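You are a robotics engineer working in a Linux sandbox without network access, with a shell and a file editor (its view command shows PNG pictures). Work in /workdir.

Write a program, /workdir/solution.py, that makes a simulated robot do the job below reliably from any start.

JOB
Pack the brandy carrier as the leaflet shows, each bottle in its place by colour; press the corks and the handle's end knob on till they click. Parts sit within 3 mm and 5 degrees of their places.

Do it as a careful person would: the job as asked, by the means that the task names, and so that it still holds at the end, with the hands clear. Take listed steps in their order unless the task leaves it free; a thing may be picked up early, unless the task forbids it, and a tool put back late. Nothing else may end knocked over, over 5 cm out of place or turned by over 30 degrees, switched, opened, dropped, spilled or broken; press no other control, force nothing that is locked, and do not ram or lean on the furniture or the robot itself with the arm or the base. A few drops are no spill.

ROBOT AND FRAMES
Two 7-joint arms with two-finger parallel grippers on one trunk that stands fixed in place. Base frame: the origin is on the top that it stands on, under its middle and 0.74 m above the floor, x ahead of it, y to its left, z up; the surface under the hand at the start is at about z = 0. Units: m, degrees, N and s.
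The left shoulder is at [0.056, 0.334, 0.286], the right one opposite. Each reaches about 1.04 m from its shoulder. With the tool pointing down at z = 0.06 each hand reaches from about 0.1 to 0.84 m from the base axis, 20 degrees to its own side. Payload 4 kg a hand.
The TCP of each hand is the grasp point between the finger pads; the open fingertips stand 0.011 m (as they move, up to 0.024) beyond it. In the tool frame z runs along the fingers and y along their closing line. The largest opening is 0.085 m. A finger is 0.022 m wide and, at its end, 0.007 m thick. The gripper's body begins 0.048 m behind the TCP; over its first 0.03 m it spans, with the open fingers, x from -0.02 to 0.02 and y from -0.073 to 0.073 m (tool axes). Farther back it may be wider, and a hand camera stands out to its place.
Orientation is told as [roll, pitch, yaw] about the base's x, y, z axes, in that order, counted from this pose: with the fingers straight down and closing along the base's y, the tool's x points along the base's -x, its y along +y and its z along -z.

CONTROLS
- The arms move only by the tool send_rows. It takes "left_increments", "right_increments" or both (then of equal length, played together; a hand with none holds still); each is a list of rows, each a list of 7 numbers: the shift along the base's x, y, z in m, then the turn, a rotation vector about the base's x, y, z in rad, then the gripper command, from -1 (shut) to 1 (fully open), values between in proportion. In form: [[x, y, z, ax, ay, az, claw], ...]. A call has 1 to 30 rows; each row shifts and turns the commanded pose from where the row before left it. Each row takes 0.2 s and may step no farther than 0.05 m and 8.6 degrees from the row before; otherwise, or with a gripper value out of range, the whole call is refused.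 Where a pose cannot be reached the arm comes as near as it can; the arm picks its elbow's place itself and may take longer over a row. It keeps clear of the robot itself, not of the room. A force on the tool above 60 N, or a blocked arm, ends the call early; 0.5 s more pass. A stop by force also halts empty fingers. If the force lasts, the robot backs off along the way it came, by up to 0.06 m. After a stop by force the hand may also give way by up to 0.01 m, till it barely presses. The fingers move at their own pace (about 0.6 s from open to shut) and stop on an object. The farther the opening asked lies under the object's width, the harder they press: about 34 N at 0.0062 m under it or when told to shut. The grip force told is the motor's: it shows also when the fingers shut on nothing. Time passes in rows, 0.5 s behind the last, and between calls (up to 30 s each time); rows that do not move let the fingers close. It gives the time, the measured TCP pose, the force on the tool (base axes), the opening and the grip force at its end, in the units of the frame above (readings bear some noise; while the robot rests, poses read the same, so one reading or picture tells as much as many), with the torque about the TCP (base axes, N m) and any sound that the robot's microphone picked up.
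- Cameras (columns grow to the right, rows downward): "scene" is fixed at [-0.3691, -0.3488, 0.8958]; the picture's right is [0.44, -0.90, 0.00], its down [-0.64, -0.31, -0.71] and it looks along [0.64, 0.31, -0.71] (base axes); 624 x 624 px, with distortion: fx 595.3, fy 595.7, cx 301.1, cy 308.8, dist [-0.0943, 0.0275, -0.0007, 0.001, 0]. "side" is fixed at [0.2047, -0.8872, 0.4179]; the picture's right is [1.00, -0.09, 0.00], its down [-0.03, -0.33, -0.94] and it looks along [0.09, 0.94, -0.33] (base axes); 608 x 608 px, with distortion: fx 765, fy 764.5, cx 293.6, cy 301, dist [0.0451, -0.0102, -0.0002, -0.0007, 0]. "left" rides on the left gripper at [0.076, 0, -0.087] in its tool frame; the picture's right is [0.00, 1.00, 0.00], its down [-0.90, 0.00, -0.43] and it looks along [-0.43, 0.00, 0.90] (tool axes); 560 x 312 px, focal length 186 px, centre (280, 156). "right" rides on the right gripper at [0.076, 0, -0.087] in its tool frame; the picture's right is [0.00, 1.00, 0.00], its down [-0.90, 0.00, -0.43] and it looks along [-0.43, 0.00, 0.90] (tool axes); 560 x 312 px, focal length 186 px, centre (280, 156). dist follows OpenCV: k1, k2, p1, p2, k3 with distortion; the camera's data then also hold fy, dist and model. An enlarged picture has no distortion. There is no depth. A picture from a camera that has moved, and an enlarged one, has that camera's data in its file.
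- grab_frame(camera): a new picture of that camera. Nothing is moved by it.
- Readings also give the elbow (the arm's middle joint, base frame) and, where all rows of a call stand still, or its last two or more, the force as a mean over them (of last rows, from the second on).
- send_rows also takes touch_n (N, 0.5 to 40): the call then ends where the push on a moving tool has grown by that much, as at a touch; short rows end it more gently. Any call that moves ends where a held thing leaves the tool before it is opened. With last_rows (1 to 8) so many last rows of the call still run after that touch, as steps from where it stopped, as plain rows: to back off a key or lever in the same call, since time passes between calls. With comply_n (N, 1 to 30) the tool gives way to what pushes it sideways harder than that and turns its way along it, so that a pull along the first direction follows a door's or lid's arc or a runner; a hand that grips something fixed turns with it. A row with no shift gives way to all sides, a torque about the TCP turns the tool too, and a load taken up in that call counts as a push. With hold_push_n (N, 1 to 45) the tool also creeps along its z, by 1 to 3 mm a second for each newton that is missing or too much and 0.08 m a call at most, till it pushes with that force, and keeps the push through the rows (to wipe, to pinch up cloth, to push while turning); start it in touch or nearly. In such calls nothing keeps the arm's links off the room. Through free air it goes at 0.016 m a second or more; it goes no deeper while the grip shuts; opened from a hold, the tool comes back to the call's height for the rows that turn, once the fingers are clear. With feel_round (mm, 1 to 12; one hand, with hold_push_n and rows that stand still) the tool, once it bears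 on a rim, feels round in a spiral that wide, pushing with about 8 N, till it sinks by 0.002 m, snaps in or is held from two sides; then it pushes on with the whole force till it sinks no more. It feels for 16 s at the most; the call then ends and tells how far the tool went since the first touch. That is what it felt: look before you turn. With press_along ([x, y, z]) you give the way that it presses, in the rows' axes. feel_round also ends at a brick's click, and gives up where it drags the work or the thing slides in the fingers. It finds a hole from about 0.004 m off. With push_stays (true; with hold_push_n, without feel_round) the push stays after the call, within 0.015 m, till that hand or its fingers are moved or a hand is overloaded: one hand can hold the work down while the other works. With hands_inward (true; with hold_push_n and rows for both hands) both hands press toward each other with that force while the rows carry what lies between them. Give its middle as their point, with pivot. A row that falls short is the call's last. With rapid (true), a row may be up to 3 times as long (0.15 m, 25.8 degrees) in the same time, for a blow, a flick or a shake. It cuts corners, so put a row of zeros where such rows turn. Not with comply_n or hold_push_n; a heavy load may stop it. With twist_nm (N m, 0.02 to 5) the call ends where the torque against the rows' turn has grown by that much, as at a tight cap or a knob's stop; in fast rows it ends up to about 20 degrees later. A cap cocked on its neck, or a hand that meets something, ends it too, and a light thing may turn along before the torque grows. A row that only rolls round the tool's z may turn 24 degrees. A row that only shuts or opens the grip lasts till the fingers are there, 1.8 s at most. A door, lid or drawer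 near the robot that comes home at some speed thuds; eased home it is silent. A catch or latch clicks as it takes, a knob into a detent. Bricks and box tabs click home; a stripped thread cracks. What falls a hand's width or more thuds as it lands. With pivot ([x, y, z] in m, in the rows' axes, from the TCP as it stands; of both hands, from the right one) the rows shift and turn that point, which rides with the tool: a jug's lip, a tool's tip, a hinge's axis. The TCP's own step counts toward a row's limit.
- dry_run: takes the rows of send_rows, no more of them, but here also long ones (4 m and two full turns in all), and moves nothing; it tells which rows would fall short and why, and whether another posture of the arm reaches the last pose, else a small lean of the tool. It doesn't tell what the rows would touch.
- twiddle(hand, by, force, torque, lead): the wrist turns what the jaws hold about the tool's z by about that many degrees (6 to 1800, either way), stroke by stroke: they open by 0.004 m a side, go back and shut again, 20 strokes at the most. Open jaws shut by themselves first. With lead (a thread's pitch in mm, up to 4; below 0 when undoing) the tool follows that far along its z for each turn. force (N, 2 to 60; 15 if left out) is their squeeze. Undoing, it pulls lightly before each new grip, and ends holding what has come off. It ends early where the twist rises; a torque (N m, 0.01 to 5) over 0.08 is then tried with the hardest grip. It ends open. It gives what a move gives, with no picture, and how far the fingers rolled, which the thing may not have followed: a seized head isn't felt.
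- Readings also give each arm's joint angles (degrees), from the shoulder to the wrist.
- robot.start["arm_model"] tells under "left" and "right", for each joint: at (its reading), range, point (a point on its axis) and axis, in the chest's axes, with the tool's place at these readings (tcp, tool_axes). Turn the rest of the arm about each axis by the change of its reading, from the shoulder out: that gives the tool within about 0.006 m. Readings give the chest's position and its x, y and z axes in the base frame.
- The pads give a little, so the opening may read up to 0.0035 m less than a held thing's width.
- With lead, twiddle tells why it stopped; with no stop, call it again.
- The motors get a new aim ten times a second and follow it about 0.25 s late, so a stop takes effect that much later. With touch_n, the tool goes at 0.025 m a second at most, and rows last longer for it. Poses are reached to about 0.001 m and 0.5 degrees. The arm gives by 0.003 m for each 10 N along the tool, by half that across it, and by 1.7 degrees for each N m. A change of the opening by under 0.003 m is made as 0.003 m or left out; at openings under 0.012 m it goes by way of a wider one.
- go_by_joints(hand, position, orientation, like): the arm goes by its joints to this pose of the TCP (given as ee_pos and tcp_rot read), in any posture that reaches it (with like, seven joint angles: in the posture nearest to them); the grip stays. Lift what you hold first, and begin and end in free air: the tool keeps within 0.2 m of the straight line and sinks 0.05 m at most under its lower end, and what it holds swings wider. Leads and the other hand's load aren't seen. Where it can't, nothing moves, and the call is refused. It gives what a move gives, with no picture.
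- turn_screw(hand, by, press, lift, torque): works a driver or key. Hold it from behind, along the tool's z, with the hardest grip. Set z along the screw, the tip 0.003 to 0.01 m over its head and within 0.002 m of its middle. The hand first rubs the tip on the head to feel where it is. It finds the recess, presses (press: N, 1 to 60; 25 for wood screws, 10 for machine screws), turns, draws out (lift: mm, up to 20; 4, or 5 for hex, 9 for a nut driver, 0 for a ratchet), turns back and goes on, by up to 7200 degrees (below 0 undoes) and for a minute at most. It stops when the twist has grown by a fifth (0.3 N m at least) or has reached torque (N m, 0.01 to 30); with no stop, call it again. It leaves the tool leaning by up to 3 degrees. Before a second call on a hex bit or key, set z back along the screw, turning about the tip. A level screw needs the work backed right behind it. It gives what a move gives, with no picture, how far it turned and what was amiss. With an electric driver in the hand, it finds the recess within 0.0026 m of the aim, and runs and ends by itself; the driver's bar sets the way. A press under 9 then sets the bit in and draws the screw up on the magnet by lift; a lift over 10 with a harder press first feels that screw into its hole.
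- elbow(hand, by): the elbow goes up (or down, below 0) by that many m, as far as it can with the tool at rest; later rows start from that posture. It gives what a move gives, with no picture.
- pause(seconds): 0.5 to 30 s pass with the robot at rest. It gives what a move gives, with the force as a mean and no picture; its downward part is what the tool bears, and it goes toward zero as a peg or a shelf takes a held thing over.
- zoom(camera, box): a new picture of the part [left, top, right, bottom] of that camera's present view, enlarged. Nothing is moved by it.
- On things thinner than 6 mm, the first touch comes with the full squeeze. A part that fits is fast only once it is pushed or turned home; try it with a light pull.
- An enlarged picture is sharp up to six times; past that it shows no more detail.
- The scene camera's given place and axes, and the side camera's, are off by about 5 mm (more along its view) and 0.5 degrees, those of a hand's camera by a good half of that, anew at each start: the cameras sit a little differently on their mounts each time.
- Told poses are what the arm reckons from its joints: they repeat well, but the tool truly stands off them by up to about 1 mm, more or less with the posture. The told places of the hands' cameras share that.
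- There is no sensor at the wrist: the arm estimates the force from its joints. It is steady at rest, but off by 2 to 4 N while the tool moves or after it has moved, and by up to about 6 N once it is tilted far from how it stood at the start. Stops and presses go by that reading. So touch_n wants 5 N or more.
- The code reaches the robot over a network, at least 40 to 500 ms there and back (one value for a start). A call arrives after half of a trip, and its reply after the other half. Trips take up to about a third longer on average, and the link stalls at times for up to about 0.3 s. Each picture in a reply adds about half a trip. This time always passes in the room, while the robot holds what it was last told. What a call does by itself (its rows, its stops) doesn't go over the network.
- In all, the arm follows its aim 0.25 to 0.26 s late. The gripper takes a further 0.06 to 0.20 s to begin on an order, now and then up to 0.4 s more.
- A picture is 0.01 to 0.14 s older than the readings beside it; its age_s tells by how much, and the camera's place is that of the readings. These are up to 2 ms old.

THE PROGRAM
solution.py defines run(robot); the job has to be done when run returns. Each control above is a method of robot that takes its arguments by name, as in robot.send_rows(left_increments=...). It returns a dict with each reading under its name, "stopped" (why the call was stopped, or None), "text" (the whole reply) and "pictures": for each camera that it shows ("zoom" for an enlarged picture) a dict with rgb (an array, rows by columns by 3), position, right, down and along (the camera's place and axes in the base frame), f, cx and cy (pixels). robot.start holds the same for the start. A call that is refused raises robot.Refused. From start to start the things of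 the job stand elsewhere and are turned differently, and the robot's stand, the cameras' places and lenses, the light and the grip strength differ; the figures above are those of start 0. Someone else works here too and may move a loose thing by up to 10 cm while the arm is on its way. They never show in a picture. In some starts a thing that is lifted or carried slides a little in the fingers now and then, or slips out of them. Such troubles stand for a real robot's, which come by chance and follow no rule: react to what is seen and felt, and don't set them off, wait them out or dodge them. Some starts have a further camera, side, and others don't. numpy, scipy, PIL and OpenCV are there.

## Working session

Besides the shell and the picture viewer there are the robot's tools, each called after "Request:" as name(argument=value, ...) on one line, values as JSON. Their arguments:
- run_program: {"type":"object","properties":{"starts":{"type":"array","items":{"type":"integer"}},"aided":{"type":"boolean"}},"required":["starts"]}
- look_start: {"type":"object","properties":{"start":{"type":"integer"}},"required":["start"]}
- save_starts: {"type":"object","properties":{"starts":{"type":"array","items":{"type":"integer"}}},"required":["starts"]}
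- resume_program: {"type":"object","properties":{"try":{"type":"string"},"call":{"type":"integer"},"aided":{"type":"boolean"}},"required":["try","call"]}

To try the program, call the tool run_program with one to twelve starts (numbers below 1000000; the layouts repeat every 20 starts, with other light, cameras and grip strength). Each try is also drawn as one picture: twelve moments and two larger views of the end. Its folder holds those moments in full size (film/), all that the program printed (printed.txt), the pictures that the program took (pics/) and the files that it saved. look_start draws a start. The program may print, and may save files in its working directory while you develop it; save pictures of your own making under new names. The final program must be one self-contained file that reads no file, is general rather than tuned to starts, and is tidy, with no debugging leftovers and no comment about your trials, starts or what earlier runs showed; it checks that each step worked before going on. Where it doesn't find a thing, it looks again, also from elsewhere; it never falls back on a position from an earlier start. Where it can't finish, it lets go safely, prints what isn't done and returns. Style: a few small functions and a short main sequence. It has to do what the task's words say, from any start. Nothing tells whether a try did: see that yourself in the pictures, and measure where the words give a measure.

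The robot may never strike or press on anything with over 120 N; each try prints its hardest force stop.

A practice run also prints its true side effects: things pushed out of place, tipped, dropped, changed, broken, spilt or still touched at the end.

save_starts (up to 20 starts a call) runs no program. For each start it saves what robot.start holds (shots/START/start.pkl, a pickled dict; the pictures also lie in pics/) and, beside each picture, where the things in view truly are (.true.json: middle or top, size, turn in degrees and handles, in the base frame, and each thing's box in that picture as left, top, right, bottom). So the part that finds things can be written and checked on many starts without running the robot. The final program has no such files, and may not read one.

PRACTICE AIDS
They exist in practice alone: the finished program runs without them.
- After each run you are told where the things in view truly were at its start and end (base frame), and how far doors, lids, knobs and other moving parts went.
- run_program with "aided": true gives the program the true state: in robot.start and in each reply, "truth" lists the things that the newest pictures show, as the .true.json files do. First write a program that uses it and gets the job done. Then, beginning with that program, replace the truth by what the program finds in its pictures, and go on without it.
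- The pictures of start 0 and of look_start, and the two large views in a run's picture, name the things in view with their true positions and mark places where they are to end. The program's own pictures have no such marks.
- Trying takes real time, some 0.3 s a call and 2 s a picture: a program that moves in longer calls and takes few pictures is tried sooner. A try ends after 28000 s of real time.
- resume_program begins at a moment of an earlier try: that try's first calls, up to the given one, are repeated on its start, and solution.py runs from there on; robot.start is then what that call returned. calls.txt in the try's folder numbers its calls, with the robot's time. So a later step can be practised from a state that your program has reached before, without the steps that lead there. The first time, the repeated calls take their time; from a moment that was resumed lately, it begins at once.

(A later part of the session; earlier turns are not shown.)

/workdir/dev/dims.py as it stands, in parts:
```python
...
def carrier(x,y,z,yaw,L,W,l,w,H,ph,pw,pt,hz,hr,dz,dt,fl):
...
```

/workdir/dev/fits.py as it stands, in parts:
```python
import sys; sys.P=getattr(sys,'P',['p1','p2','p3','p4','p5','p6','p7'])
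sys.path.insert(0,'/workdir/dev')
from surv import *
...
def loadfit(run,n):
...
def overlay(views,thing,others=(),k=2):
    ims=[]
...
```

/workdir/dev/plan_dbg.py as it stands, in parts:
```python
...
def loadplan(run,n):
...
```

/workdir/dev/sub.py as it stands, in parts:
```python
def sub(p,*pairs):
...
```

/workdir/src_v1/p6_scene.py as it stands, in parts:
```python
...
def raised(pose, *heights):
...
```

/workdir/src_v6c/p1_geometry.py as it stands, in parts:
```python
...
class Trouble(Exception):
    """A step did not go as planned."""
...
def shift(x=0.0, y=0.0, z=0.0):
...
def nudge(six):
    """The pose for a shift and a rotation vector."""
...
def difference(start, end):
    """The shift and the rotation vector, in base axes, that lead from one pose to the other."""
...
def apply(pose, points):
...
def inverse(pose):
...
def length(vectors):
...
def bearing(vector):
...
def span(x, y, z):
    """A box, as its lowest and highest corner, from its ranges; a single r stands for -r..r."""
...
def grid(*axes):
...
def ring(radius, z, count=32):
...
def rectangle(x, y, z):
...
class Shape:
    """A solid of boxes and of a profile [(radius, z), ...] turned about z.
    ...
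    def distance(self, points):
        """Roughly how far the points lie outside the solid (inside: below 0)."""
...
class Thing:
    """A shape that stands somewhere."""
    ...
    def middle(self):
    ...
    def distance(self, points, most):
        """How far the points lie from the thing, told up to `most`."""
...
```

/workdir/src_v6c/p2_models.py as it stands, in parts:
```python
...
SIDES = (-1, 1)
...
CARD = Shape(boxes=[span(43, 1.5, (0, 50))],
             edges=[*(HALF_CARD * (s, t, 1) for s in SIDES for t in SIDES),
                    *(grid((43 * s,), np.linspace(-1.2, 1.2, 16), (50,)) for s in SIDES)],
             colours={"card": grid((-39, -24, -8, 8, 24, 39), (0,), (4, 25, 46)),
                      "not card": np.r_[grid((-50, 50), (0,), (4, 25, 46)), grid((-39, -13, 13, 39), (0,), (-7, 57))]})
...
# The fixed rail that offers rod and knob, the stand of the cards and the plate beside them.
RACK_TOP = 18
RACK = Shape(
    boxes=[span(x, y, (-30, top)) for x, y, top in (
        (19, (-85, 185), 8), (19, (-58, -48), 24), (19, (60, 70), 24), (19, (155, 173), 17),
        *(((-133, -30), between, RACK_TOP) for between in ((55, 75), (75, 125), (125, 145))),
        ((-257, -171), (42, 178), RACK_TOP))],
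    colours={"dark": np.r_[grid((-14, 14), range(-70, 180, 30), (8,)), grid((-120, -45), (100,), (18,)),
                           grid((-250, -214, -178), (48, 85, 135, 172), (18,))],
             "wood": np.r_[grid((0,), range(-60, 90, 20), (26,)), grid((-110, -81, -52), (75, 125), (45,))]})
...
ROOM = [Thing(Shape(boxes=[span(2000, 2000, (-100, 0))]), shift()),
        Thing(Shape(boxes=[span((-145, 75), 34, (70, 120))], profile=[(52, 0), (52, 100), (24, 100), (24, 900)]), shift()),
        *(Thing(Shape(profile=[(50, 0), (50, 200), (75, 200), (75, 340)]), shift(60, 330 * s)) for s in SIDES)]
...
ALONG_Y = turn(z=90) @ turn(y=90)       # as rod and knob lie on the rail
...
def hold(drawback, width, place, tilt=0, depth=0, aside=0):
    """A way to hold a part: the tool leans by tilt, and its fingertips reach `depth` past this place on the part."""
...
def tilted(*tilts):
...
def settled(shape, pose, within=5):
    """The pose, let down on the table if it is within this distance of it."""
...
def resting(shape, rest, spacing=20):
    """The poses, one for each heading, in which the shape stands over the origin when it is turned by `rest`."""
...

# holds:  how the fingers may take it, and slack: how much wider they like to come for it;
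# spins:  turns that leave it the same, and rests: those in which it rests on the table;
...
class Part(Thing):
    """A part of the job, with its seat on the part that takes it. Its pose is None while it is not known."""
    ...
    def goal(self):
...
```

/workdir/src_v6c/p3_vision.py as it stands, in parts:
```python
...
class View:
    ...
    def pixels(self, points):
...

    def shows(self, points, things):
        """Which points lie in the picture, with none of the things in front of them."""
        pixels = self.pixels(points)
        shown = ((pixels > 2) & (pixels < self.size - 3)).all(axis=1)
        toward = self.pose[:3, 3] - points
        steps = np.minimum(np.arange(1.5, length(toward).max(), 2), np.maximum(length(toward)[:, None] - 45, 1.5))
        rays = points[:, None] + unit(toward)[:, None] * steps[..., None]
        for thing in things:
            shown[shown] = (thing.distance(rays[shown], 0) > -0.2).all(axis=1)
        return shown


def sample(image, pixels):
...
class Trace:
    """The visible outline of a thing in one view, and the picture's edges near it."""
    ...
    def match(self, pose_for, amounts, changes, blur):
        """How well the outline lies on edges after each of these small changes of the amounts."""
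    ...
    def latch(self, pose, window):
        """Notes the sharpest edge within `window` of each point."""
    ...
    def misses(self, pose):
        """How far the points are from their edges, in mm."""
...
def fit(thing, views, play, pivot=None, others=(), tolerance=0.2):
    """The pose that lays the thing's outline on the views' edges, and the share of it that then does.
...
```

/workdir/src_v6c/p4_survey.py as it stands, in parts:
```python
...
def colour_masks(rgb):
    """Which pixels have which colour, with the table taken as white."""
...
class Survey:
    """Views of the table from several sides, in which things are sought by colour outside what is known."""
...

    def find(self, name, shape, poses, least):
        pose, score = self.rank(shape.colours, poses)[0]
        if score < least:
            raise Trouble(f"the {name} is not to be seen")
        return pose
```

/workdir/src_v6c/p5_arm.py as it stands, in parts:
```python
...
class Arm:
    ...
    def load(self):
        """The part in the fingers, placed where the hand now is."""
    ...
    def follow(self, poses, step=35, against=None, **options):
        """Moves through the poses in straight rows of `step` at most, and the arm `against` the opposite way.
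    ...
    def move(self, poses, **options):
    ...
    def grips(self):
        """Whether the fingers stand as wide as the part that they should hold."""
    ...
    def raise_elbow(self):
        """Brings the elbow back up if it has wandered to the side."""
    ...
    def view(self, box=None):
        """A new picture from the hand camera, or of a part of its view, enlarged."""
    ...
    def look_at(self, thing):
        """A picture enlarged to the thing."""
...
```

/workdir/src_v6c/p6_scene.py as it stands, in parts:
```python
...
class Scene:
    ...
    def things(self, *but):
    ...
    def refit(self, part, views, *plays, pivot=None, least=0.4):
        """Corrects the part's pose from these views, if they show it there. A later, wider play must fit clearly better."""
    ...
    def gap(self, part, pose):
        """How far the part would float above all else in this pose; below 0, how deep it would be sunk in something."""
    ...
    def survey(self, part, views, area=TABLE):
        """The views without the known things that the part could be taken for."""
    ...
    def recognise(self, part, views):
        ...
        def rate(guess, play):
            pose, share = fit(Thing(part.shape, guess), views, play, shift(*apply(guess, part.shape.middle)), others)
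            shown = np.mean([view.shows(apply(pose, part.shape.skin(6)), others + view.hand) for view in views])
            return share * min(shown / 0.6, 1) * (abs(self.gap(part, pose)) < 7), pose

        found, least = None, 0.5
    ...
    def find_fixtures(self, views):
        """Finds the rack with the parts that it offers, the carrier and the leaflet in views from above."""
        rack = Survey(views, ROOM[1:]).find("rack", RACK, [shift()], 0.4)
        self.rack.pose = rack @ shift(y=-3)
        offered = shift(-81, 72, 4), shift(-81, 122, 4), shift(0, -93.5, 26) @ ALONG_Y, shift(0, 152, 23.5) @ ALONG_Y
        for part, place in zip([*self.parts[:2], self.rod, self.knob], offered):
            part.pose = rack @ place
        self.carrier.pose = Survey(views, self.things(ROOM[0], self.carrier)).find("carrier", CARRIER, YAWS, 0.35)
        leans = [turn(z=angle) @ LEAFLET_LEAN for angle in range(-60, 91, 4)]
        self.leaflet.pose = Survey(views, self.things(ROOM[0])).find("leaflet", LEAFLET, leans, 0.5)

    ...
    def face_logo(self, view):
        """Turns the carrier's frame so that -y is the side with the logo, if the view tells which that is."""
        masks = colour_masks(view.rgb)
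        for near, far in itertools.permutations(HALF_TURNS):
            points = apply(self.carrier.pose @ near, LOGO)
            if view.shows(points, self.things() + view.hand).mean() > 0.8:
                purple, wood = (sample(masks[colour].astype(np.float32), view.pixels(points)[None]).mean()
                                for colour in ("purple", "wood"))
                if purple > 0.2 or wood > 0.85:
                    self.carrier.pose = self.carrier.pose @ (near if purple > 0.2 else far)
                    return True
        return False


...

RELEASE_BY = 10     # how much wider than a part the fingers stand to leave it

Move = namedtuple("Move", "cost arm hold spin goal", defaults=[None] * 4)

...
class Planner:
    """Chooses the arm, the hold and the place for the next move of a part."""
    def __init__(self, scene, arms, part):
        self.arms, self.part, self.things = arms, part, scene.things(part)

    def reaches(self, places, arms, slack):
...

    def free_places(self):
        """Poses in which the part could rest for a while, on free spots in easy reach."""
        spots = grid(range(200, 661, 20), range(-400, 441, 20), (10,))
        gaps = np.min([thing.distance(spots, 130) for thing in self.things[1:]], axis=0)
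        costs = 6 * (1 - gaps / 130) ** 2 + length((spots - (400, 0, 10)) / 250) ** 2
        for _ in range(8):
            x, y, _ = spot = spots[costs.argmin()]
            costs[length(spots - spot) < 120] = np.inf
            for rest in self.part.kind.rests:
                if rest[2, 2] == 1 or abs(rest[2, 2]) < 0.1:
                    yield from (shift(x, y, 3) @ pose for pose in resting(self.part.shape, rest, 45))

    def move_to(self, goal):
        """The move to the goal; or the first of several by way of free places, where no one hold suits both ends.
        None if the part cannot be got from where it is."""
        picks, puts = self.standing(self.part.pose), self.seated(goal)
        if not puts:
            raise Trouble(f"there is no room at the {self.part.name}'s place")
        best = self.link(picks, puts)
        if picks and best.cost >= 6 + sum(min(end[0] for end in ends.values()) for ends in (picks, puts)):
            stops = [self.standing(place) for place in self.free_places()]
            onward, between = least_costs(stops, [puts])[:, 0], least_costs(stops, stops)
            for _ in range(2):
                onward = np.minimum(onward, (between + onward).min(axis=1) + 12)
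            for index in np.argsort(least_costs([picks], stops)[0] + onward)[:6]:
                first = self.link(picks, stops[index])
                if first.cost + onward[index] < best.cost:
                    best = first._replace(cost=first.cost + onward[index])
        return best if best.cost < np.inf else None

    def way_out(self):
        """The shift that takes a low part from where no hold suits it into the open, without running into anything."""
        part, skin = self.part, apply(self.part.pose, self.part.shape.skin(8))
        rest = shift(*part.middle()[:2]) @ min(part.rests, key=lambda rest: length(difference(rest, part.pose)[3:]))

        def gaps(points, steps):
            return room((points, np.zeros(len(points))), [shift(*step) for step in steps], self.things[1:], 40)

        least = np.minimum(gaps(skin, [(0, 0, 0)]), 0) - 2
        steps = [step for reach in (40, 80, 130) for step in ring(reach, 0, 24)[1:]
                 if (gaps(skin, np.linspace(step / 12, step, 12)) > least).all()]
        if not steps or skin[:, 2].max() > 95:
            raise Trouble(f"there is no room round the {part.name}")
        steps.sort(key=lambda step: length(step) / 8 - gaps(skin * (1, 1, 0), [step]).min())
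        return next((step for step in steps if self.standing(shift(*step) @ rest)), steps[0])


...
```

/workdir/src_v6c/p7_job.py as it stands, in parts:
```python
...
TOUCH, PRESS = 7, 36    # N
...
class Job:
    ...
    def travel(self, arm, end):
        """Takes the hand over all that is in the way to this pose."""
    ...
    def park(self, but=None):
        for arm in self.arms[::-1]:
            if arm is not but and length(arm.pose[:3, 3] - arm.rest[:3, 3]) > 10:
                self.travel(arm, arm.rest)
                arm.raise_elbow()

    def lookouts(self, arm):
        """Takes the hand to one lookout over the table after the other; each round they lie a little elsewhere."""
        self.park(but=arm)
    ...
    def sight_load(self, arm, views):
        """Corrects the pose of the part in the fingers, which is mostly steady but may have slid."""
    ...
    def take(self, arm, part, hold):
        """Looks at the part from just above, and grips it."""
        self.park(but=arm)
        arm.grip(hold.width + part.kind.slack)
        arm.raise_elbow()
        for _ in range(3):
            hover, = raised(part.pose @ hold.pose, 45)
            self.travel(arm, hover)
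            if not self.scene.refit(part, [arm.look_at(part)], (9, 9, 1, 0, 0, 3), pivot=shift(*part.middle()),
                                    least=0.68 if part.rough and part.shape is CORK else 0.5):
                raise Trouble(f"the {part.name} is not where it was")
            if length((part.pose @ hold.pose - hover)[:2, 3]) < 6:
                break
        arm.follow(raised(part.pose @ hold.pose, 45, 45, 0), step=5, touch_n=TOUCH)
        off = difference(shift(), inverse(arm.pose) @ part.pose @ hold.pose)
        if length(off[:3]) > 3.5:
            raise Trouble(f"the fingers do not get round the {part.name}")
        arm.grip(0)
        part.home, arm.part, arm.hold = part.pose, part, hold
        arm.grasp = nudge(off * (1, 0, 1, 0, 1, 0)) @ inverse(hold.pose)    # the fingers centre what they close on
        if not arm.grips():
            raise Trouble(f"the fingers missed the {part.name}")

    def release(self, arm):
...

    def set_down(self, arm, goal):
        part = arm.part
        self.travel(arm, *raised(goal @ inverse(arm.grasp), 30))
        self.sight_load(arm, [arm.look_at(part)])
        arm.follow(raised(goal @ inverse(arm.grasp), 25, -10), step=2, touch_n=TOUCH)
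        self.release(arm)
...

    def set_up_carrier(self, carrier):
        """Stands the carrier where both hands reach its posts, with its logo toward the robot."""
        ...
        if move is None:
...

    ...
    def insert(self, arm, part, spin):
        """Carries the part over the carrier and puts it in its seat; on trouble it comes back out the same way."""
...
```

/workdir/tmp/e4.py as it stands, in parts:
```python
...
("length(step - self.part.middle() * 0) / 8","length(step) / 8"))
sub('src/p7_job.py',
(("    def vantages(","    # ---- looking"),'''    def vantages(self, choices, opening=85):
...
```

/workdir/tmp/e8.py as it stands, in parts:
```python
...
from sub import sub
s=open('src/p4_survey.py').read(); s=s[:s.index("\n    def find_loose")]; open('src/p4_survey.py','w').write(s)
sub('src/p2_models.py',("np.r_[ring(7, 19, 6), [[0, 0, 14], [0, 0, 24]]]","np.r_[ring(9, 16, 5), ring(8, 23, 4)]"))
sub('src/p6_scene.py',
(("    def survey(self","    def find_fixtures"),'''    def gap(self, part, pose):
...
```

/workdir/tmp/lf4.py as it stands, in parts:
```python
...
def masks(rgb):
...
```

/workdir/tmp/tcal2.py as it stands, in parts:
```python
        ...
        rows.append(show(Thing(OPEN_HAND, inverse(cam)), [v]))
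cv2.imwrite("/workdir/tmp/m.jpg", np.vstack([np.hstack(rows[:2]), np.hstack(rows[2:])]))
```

```bash
cd /workdir && export OMP_NUM_THREADS=1 OPENBLAS_NUM_THREADS=1 && cat dev/fits.py | head -30 && cat > dev/stand_dims.py <<'E'
import sys; sys.path.insert(0,'/workdir/dev')
from fits import *
def shape(p):
    L,W,l,w,pitch=p
    return Shape(boxes=[span(L,W,(0,18))],edges=[rectangle(L,W,18),*(rectangle(l,(s*pitch-w,s*pitch+w),18) for s in SIDES)])
ims=[]
for run,ns in (('023_start371',(30,31)),('023_start371',(33,34)),('023_start371',(36,37)),('023_start371',(43,45))):
    views=[]
    for n in ns:
        try: d=loadfit(run,n)
        except Exception as e: continue
        if d['name']!='carrier': views+=d['views']
    p=np.array([51,42,44,2,25.]); pose=shift(420,-151,0)
    for it in range(3):
        pose,share=fit(Thing(shape(p),pose),views,(4,4,2,0,0,1.5))
        for win in (2.5,1.2,0.8):
            traces=[Trace(v,Thing(shape(p),pose),[]) for v in views]
            for t in traces: t.latch(pose,win)
            base=[t.points.copy() for t in traces]; p0=p.copy()
            def pts(P,q):
                Q=P.copy(); outer=(np.abs(np.abs(P[:,0])-p0[0])<.01)|(np.abs(np.abs(P[:,1])-p0[1])<.01)
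                Q[outer,0]*=q[0]/p0[0]; Q[outer,1]*=q[1]/p0[1]
                i=~outer; s=np.sign(P[i,1]); Q[i,0]*=q[2]/p0[2]; Q[i,1]=s*q[4]+(P[i,1]-s*p0[4])*q[3]/p0[3]; return Q
            def res(x):
                out=[]
                for t,P in zip(traces,base):
                    t.points=pts(P,x[:5]); out.append(t.misses(pose@nudge([*x[5:8],0,0,x[8]])))
                return np.concatenate(out)
            x=least_squares(res,np.r_[p,0,0,0,0],loss='cauchy',f_scale=.2).x; p=x[:5]; pose=pose@nudge([*x[5:8],0,0,x[8]])
    print(run,ns,len(views),p.round(2),pose[:3,3].round(1),round(bearing(pose[:,0]),2),round(share,2))
    ims.append(overlay(views[:1],Thing(shape(p),pose),[],2)[0])
cv2.imwrite('/workdir/tmp/m.jpg',np.vstack(ims[:2]))
s=pickle.load(open('/workdir/runs/023_start371/survey17.pkl','rb')); print(s['fixed'][0][:3,3])
E
python3 dev/stand_dims.py
```

```text
import sys; sys.P=getattr(sys,'P',['p1','p2','p3','p4','p5','p6','p7'])
sys.path.insert(0,'/workdir/dev')
from surv import *
def mkviews(vs):
    out=[]
    for png,pose,f,c,hand in vs:
        h=[]
        for y0,hp in hand:
            h=[Thing(fingers(2*(-y0-7)),hp),Thing(WRIST,hp)]
        out.append(View(dict(rgb=cv2.imdecode(png,1),f=f,cx=c[0]+.5,cy=c[1]+.5),pose,h))
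    return out
def loadfit(run,n):
    d=pickle.load(open(f'/workdir/runs/{run}/fit{n:03d}.pkl','rb')); d['views']=mkviews(d['views']); return d
def overlay(views,thing,others=(),k=2):
    ims=[]
    for v in views:
        im=cv2.resize(v.rgb,None,fx=k,fy=k,interpolation=cv2.INTER_CUBIC); tr=Trace(v,thing,others)
        for x,y in (tr.project(thing.pose)+.5)*k-.5: cv2.circle(im,(int(x*16),int(y*16)),14,(0,255,255),-1,cv2.LINE_AA,4)
        ims.append(im[...,::-1])
    return ims
023_start371 (30, 31) 4 [52.03 44.88 44.28  1.95 24.97] [ 420.2 -150.8    1. ] -0.19 0.88
023_start371 (33, 34) 4 [52.01 45.02 44.28  1.9  24.99] [ 420.3 -151.     0.8] -0.19 0.82
023_start371 (36, 37) 4 [52.07 44.95 44.26  1.95 25.  ] [ 420.2 -150.8    0.8] -0.21 0.87Traceback (most recent call last):
  File "/workdir/dev/stand_dims.py", line 18, in <module>
    for t in traces: t.latch(pose,win)
                     ~~~~~~~^^^^^^^^^^
  File "p3", line 70, in latch
  File "p3", line 32, in sample
cv2.error: OpenCV(4.12.0) /io/opencv/modules/imgproc/src/imgwarp.cpp:1703: error: (-215:Assertion failed) !_map1.empty() in function 'remap'
```

```bash
cd /workdir && export OMP_NUM_THREADS=1 OPENBLAS_NUM_THREADS=1 && cat > dev/col_test.py <<'E'
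import sys,re,collections; sys.path.insert(0,'/workdir/dev')
from fits import *
out=collections.defaultdict(list)
for f in sorted(glob.glob('/workdir/runs/0[12]*/log.txt')):
    run=f.split('/')[-2]
    if run<'018': continue
    for l in open(f):
        m=re.match(r"  fit(\d+) recognise (.*?) \[",l)
        if not m: continue
        try: d=loadfit(run,int(m[1]))
        except Exception: continue
        if d['share']<=.5: continue
        part=Part(m[2]); masks=[colour_masks(v.rgb) for v in d['views']]
        sc={c:np.mean([sample(k[c].astype(np.float32),v.pixels(apply(d['pose'],P))[None]).mean() for k,v in zip(masks,d['views'])]) for c,P in part.colours.items()}
        out[m[2].split()[-1]].append((round(float(list(sc.values())[0]),2),round(float(np.mean(list(sc.values()))),2),round(float(d['share']),2),run[1:3]+'_'+run[-3:]+':'+m[1]))
for k,v in out.items():
    v.sort(); print(k,len(v),v[:22],'... median',v[len(v)//2])
E
timeout 500 python3 dev/col_test.py
```

```text
bottle 41 [(0.23, 0.23, 0.6, '18_320:38'), (0.48, 0.48, 0.72, '18_337:28'), (0.49, 0.49, 0.66, '18_328:13'), (0.54, 0.54, 0.68, '19_418:52'), (0.55, 0.55, 0.71, '18_337:13'), (0.58, 0.58, 0.69, '18_327:13'), (0.58, 0.58, 0.78, '18_330:15'), (0.59, 0.59, 0.71, '18_332:13'), (0.6, 0.6, 0.76, '18_324:13'), (0.61, 0.61, 0.78, '18_332:28'), (0.64, 0.64, 0.66, '18_320:17'), (0.64, 0.64, 0.7, '18_320:18'), (0.66, 0.66, 0.78, '18_321:13'), (0.68, 0.68, 0.72, '18_336:39'), (0.68, 0.68, 0.76, '18_322:13'), (0.68, 0.68, 0.81, '18_335:13'), (0.69, 0.69, 0.71, '18_336:42'), (0.71, 0.71, 0.84, '18_322:34'), (0.72, 0.72, 0.73, '18_327:28'), (0.74, 0.74, 0.71, '19_415:37'), (0.75, 0.75, 0.69, '18_321:28'), (0.75, 0.75, 0.73, '18_328:41')] ... median (0.75, 0.75, 0.69, '18_321:28')
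cork 56 [(0.0, 0.05, 0.64, '18_335:74'), (0.0, 0.05, 0.71, '18_327:67'), (0.0, 0.38, 0.64, '18_322:52'), (0.01, 0.4, 1.0, '18_332:47'), (0.37, 0.69, 0.76, '20_430:181'), (0.52, 0.76, 0.73, '18_337:68'), (0.53, 0.76, 0.73, '18_324:67'), (0.56, 0.78, 0.74, '18_335:71'), (0.58, 0.79, 0.66, '18_330:74'), (0.59, 0.8, 0.65, '18_335:76'), (0.6, 0.8, 0.83, '18_339:38'), (0.62, 0.81, 0.85, '18_336:86'), (0.63, 0.65, 0.65, '18_336:60'), (0.68, 0.84, 0.81, '18_332:70'), (0.69, 0.83, 0.71, '18_337:63'), (0.74, 0.87, 0.76, '18_321:76'), (0.8, 0.9, 0.77, '18_322:73'), (0.83, 0.92, 0.67, '18_327:69'), (0.83, 0.92, 0.73, '19_402:177'), (0.87, 0.93, 0.7, '18_320:49'), (0.9, 0.95, 0.61, '18_320:48'), (0.92, 0.96, 0.75, '20_432:143')] ... median (0.98, 0.99, 0.64, '18_328:78')
rod 25 [(0.0, 0.48, 0.54, '18_335:95'), (0.6, 0.76, 0.79, '18_335:110'), (0.64, 0.78, 0.85, '18_335:105'), (0.73, 0.8, 0.9, '18_335:107'), (0.73, 0.84, 0.79, '18_335:108'), (0.92, 0.9, 0.78, '18_337:87'), (0.98, 0.99, 0.89, '18_324:89'), (1.0, 0.95, 0.86, '18_336:105'), (1.0, 0.99, 0.73, '19_400:281'), (1.0, 0.99, 0.81, '18_321:96'), (1.0, 1.0, 0.67, '18_330:98'), (1.0, 1.0, 0.79, '18_328:97'), (1.0, 1.0, 0.79, '18_335:98'), (1.0, 1.0, 0.8, '18_320:69'), (1.0, 1.0, 0.8, '18_332:89'), (1.0, 1.0, 0.8, '18_335:101'), (1.0, 1.0, 0.8, '18_335:102'), (1.0, 1.0, 0.8, '18_335:99'), (1.0, 1.0, 0.81, '18_335:97'), (1.0, 1.0, 0.82, '18_322:95'), (1.0, 1.0, 0.82, '18_327:88'), (1.0, 1.0, 0.82, '18_335:103')] ... median (1.0, 1.0, 0.79, '18_335:98')
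knob 4 [(0.0, 0.0, 0.54, '18_320:100'), (0.01, 0.01, 0.51, '18_327:128'), (0.28, 0.28, 0.52, '18_332:127'), (1.0, 1.0, 0.72, '18_328:124')] ... median (0.28, 0.28, 0.52, '18_332:127')
card 173 [(0.0, 0.5, 0.59, '23_371:34'), (0.0, 0.5, 0.59, '23_371:37'), (0.0, 0.5, 0.59, '23_371:44'), (0.0, 0.5, 0.6, '23_371:28'), (0.0, 0.5, 0.6, '23_371:31'), (0.0, 0.5, 0.6, '23_371:40'), (0.74, 0.79, 0.89, '23_373:33'), (0.8, 0.78, 0.82, '23_369:67'), (0.81, 0.8, 0.83, '23_361:40'), (0.81, 0.81, 0.85, '23_369:37'), (0.82, 0.82, 0.87, '22_347:34'), (0.83, 0.81, 0.88, '23_363:45'), (0.85, 0.84, 0.8, '23_361:49'), (0.87, 0.78, 0.82, '19_418:25'), (0.87, 0.79, 0.79, '19_400:19'), (0.88, 0.8, 0.77, '22_351:31'), (0.89, 0.74, 0.86, '22_340:29'), (0.93, 0.91, 0.95, '23_363:54'), (0.93, 0.97, 0.57, '23_363:36'), (0.94, 0.74, 0.9, '23_399:67'), (0.94, 0.86, 0.85, '22_359:34'), (0.94, 0.87, 0.93, '22_351:44')] ... median (1.0, 0.95, 0.92, '22_359:42')
```

```bash
cd /workdir && export OMP_NUM_THREADS=1 OPENBLAS_NUM_THREADS=1 && python3 - <<'E'
import sys; sys.path.insert(0,'dev')
from sub import sub
sub('src/p2_models.py',
 ('''RACK_TOP = 18
''','''RACK_TOP = 18
STAND = span((-133, -29), (55, 145), (0, RACK_TOP))
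SLOTS = shift(-81, 75, 4), shift(-81, 125, 4)
'''),
 ('''*(((-133, -30), between, RACK_TOP) for between''','''*((STAND[:, 0], between, RACK_TOP) for between'''),
 ('''        ((-257, -171), (42, 178), RACK_TOP))],
''','''        ((-257, -171), (42, 178), RACK_TOP))],
    edges=[rectangle(*STAND.T[:2], RACK_TOP), *(apply(slot, rectangle(44.3, 2, RACK_TOP - 4)) for slot in SLOTS)],
'''),
 ('''# holds:  how the fingers''','''SLOTTED = [slot @ pose for slot in SLOTS for rest in tilted(0, 90, -90) for pose in resting(CARD, rest, 180)]

# holds:  how the fingers'''))
sub('src/p3_vision.py',
 ('''    def shows(self, points, things):''','''    def share(self, mask, points):
        """The share of the points that lie in the mask."""
        return sample(mask.astype(np.float32), self.pixels(points)[None]).mean()

    def shows(self, points, things):'''))
sub('src/p4_survey.py',
 ('''    def find(self, name, shape, poses, least):''','''    def confirms(self, colours, pose):
        """Whether each colour is seen at a fair share of its points."""
        return all(np.mean([view.share(masks[colour], apply(pose, points)) for view, masks in zip(self.views, self.masks)]) > 0.3
                   for colour, points in colours.items())

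    def find(self, name, shape, poses, least):'''))
sub('src/p6_scene.py',
 ('''            return share * min(shown / 0.6, 1) * (abs(self.gap(part, pose)) < 7), pose
''','''            plausible = abs(self.gap(part, pose)) < 7 and survey.confirms(part.colours, pose)
            return share * min(shown / 0.6, 1) * plausible, pose
'''),
 (('''        rack = Survey(views, ROOM[1:]).find("rack"''','''        self.carrier.pose = Survey(views, self.things(ROOM[0], self.carrier))'''),
  '''        self.rack.pose = Survey(views, ROOM[1:]).find("rack", RACK, [shift()], 0.4) @ shift(y=-3)
        offered = *SLOTS, shift(0, -90.5, 26) @ ALONG_Y, shift(0, 155, 23.5) @ ALONG_Y
        for part, place in zip([*self.parts[:2], self.rod, self.knob], offered):
            part.pose = self.rack.pose @ place
'''),
 ('''                purple, wood = (sample(masks[colour].astype(np.float32), view.pixels(points)[None]).mean()
                                for colour in ("purple", "wood"))
''','''                purple, wood = (view.share(masks[colour], points) for colour in ("purple", "wood"))
'''),
 ('''RELEASE_BY = 10     # how much wider than a part the fingers stand to leave it
''','''RELEASE_BY = 10     # how much wider than a part the fingers stand to leave it
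MIDDLE = np.array([400, 0, 10])     # of the part of the table that both hands reach
'''),
 ('''        self.arms, self.part, self.things = arms, part, scene.things(part)
''','''        self.arms, self.part, self.things, self.rack = arms, part, scene.things(part), scene.rack
'''),
 (('''    def free_places(self):''','''    def move_to(self, goal):'''),
  '''    def free_places(self):
        """Poses in which the part could rest for a while, on free spots in easy reach; a card only stands in a slot."""
        rests = [rest for rest in self.part.kind.rests if rest[2, 2] == 1 or abs(rest[2, 2]) < 0.1]
        if self.part.shape is CARD:
            rests = rests[:1]
            for pose in self.rack.pose @ SLOTTED:
                skin = apply(pose, CARD.skin(4))
                if all(thing.distance(skin[skin[:, 2] > RACK_TOP + 2], 2).min() > 1 for thing in self.things):
                    yield pose
        spots = grid(range(200, 621, 20), range(-400, 441, 20), MIDDLE[2:])
        gaps = np.min([thing.distance(spots, 130) for thing in self.things[1:]], axis=0)
        costs = 6 * (1 - gaps / 130) ** 2 + length((spots - MIDDLE) / 250) ** 2
        for _ in range(8):
            x, y, _ = spot = spots[costs.argmin()]
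            costs[length(spots - spot) < 120] = np.inf
            yield from (shift(x, y, 3) @ pose for rest in rests for pose in resting(self.part.shape, rest, 45))

'''),
 ('''        least = np.minimum(gaps(skin, [(0, 0, 0)]), 0) - 2
        steps = [step for reach in (40, 80, 130) for step in ring(reach, 0, 24)[1:]
                 if (gaps(skin, np.linspace(step / 12, step, 12)) > least).all()]
''','''        least, off = np.minimum(gaps(skin, [(0, 0, 0)]), 0) - 2, part.middle() - MIDDLE
        steps = [step for reach in (40, 80, 130) for step in ring(reach, 0, 24)[1:]
                 if length(off + step) < max(length(off), 260) and (gaps(skin, np.linspace(step / 12, step, 12)) > least).all()]
'''))
sub('src/p7_job.py',
 ('''        arm.raise_elbow()
        for _ in range(3):
''','''        arm.raise_elbow()
        plays = [(9, 9, 1, lean, lean, 3) for lean in ((0, 5) if part.shape is CARD else (0,))]
        for _ in range(3):
'''),
 ('''[arm.look_at(part)], (9, 9, 1, 0, 0, 3), pivot''','''[arm.look_at(part)], *plays, pivot'''),
 (('''    def set_down(self, arm, goal):''','''    def set_up_carrier('''),
  '''    def slot_in(self, arm, place):
        """Stands the card at this place in its stand, by pictures of both; where it catches, tries again a little aside."""
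        card, rack = arm.part, self.scene.rack
        for aside in 0, 0, 0.6, -0.6, 0, 1.2, -1.2, 1.8, -1.8:
            views = [arm.look_at(Thing(Shape(boxes=[STAND]), rack.pose)), arm.look_at(card)]
            self.scene.refit(rack, views, (1, 1, 1, 0, 0, 0.5), (8, 8, 2, 0, 0, 1), pivot=rack.pose @ SLOTS[0])
            if not (arm.grips() and self.sight_load(arm, views)):
                raise Trouble(f"the {card.name} has slipped")
            tool = rack.pose @ shift(y=aside) @ place @ inverse(arm.grasp)
            near = length(difference(arm.pose, tool)[:2]) < 2.5
            arm.move(raised(tool, 19), step=5)
            if near:
                arm.follow(raised(tool, -3), step=2, touch_n=TOUCH)
                if (arm.pose - tool)[2, 3] < 7:
                    return self.release(arm)
                arm.move(raised(arm.pose, 9), step=5)
        raise Trouble(f"the {card.name} does not go into its stand")

    def set_down(self, arm, goal):
        part = arm.part
        self.travel(arm, *raised(goal @ inverse(arm.grasp), 30))
        for place in SLOTTED if part.shape is CARD else ():
            if length(difference(self.scene.rack.pose @ place, goal)) < 12:
                return self.slot_in(arm, place)
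        self.sight_load(arm, [arm.look_at(part)])
        arm.follow(raised(goal @ inverse(arm.grasp), 25, -10), step=2, touch_n=TOUCH)
        self.release(arm)
        part.pose = goal if goal is part.home else settled(part.shape, goal)

'''))
E
cat dev/plan_dbg.py | head -30; grep -n "for _n in" dev/hooks.py | cut -c150-400
```

```text
import sys; sys.path.insert(0,'/workdir/dev')
from plan_test import *
def loadplan(run,n):
    d=pickle.load(open(f'/workdir/runs/{run}/plan{n:02d}.pkl','rb')); j=Job(R); sc=j.scene
    for a in j.arms: a.pose=a.rest
    sc.rack.pose,sc.leaflet.pose=d['fixed']
    for p,(n_,pose,packed) in zip([sc.carrier]+sc.parts,d['parts']): p.pose,p.packed=pose,packed
    return j,[p for p in [sc.carrier]+sc.parts if p.name==d['part']][0]
def name(t): return getattr(t,'name',None) or {id(RACK):'rack',id(LEAFLET):'leaflet'}.get(id(t.shape)) or ('table','mast','baseR','baseL')[ROOM.index(t)]
def why(j,part,places,arms,slack):
    th=j.scene.things(part)
    for arm in arms:
        for k,h in enumerate(part.kind.holds):
            ch=[[p@s@h.pose for p in places] for s in part.kind.spins]; st=[max(map(arm.strain,c)) for c in ch]; res=[]
            for i in np.argsort(st):
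                if st[i]==np.inf: break
                g=room(hand_points(round(h.width+slack)),ch[i]+raised(ch[i][-1],15,35,65,110),th,12); res.append((g.min(),st[i],i,name(th[g.argmin()])))
            if res: g,s_,i,nm=max(res); print(f'   {arm.side[0]} hold{k} {P(ch[i][-1])} strain {s_:.1f} gap {g:.1f} {nm}')
def diag(j,part):
    k=part.kind; sc=j.scene; arms={sc.rod:j.arms[1:],sc.knob:j.arms[:1]}.get(part,j.arms)
    print(part.name,'picks'); why(j,part,raised(part.pose,180,45,0),j.arms,k.slack)
    print(' puts'); why(j,part,[part.goal()@p for p in (k.above,*itertools.chain(*k.legs),shift())],arms,RELEASE_BY)
    do(j,part)
if __name__=='__main__':
    for a in sys.argv[1:]:
        run,n=a.split(':'); diag(*loadplan(run,int(n)))
, "pack", "let_go", "set_down", "recover", "fetch", "drag", "make_room"):
```

```bash
cd /workdir && export OMP_NUM_THREADS=1 OPENBLAS_NUM_THREADS=1 && sed -i 's/"drag", "make_room"):/"drag", "make_room", "slot_in"):/' dev/hooks.py && cat > dev/chain_test.py <<'E'
"""chain_test.py I N GLOB: plans whole chains for the fallen cards in plan dumps"""
import sys,glob,time; sys.path.insert(0,'/workdir/dev')
from plan_dbg import *
i,n=int(sys.argv[1]),int(sys.argv[2]); cases=[]; seen=set()
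for f in sorted(glob.glob(f'/workdir/runs/{sys.argv[3]}/plan*.pkl')):
    d=pickle.load(open(f,'rb'))
    if 'card' not in d['part']: continue
    pose=dict((a,b) for a,b,c in d['parts'])[d['part']]; run=f.split('/')[-2]
    if pose[2,2]>.99 or abs(pose[2,0])>.99: continue
    if sum(r==run for r,_ in cases)>=int(sys.argv[4]): continue
    cases.append((run,int(f[-6:-4])))
for run,k in cases[i::n]:
    j,part=loadplan(run,k); out=f"{run[-3:]}:{k} at {part.middle().round()} y.z {part.pose[2,1]:.2f} "; t=time.time()
    for _ in range(5):
        m=Planner(j.scene,j.arms,part).move_to(part.goal())
        if m is None: out+=' NONE'; break
        g=m.goal@m.spin; tool=g@m.hold.pose
        out+=f" -> {m.arm.side[0]} t{bearing([-tool[2,2],tool[2,0]]):.0f} {apply(g,CARD.middle).round()} c{m.cost:.0f}"
        if np.allclose(m.goal,part.goal()): break
        part.pose=g if g[2,3]>10 or abs(g[2,1])<.5 else settled(CARD,g)
    print(out,f'{time.time()-t:.0f}s',flush=True)
E
(timeout 400 python3 dev/chain_test.py 0 2 '023*' 3 > tmp/c0.txt 2>&1 & timeout 400 python3 dev/chain_test.py 1 2 '023*' 3 > tmp/c1.txt 2>&1; wait); sort tmp/c0.txt tmp/c1.txt | sed -E 's/ +/ /g; s/\.( |\])/\1/g'
```

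```text
360:10 at [324 158 25] y.z 0.00 NONE 2s
360:6 at [ 323 -101 20] y.z 1.00 NONE 2s
360:7 at [ 660 -220 2] y.z 1.00 NONE 2s
361:10 at [ 640 -260 2] y.z 1.00 -> r t-45 [ 419 -176 47] c24 -> l t-45 [ 419 -176 29] c12 -> r t-15 [283 18 33] c3 6s
361:6 at [ 426 -152 20] y.z 1.00 -> r t0 [ 620 -280 5] c38 -> r t-45 [ 419 -176 47] c24 -> l t-45 [ 419 -176 29] c12 -> r t-15 [282 17 33] c3 8s
361:9 at [ 590 -143 2] y.z 1.00 -> r t0 [ 620 -280 5] c38 -> r t-45 [ 419 -176 47] c24 -> l t-45 [ 419 -176 29] c12 -> r t-15 [283 18 33] c3 8s
362:12 at [ 187 -374 2] y.z 1.00 -> r t45 [ 419 -172 47] c37 -> l t-45 [ 419 -172 29] c12 -> r t-15 [342 38 33] c3 6s
362:6 at [ 425 -153 20] y.z 1.00 -> r t0 [ 620 -280 5] c49 -> r t-45 [ 419 -172 47] c35 -> l t-45 [ 419 -172 29] c12 -> r t-15 [342 37 33] c3 8s
362:9 at [ 386 -294 2] y.z 1.00 -> r t0 [ 620 -280 5] c51 -> r t-45 [ 419 -172 47] c35 -> l t-45 [ 419 -172 29] c12 -> r t-15 [343 38 33] c3 9s
363:6 at [ 428 -111 12] y.z 0.91 NONE 0s
363:7 at [ 427 -120 2] y.z 1.00 NONE 0s
363:8 at [ 420 -152 2] y.z 1.00 -> r t0 [ 620 -300 5] c54 -> r t-45 [419 -76 47] c38 -> l t-45 [419 -76 29] c15 -> r t-15 [341 117 32] c4 6s
365:6 at [ 364 -202 19] y.z 1.00 -> r t0 [ 580 -300 5] c57 -> r t-45 [ 367 -174 47] c36 -> l t-45 [ 367 -174 29] c13 -> r t-15 [521 -22 32] c5 8s
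365:7 at [ 580 -300 2] y.z 1.00 -> r t-45 [ 367 -174 47] c36 -> l t-45 [ 367 -174 29] c13 -> r t-15 [521 -22 32] c5 5s
367:6 at [ 432 -120 2] y.z 1.00 NONE 0s
367:8 at [ 429 -130 2] y.z 1.00 NONE 0s
367:9 at [ 396 -111 2] y.z 1.00 NONE 0s
369:12 at [315 206 2] y.z 1.00 NONE 3s
369:8 at [ 421 -299 20] y.z 1.00 NONE 3s
369:9 at [ 520 -120 2] y.z 1.00 NONE 3s
371:10 at [ 429 -153 18] y.z 1.00 -> r t0 [ 620 -220 5] c45 -> r t-45 [ 419 -176 47] c26 -> l t-45 [ 419 -176 29] c12 -> r t-15 [342 58 33] c3 7s
371:6 at [ 432 -153 20] y.z 1.00 -> r t0 [ 620 -220 5] c40 -> r t-45 [ 419 -176 47] c26 -> l t-45 [ 419 -176 29] c12 -> r t-15 [341 58 33] c3 8s
371:8 at [ 429 -153 17] y.z 1.00 -> r t0 [ 620 -220 5] c46 -> r t-45 [ 419 -176 47] c26 -> l t-45 [ 419 -176 29] c12 -> r t-15 [342 58 33] c3 8s
373:11 at [ 421 -300 20] y.z 1.00 NONE 2s
373:12 at [ 540 -100 2] y.z 1.00 NONE 3s
373:13 at [320 0 2] y.z 1.00 NONE 2s
379:10 at [ 666 -219 2] y.z 1.00 -> r t-45 [ 419 -176 47] c36 -> l t-45 [ 419 -126 29] c13 -> l t15 [452 56 33] c4 6s
379:13 at [ 327 -353 2] y.z 1.00 -> r t45 [ 419 -176 47] c37 -> l t-45 [ 419 -126 29] c13 -> l t15 [452 56 33] c4 6s
379:6 at [ 437 -152 20] y.z 1.00 -> r t0 [ 620 -300 5] c50 -> r t-45 [ 419 -176 47] c36 -> l t-45 [ 419 -126 29] c13 -> l t15 [449 49 32] c4 9s
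382:6 at [426 -90 13] y.z 0.90 NONE 0s
382:8 at [426 -90 12] y.z 0.90 NONE 0s
382:9 at [423 -79 2] y.z 1.00 NONE 0s
399:12 at [167 -33 3] y.z 1.00 -> r t0 [ 620 -300 5] c52 -> r t-45 [ 419 -176 47] c36 -> l t-45 [ 419 -176 29] c12 -> r t-15 [384 59 33] c3 9s
399:6 at [ 437 -151 21] y.z 1.00 -> r t0 [ 620 -300 5] c50 -> r t-45 [ 419 -176 47] c36 -> l t-45 [ 419 -176 29] c12 -> r t-15 [383 59 34] c3 8s
399:9 at [ 590 -200 2] y.z 1.00 -> r t0 [ 620 -300 5] c50 -> r t-45 [ 419 -176 47] c36 -> l t-45 [ 419 -176 29] c12 -> r t-15 [384 59 33] c3 8s
```

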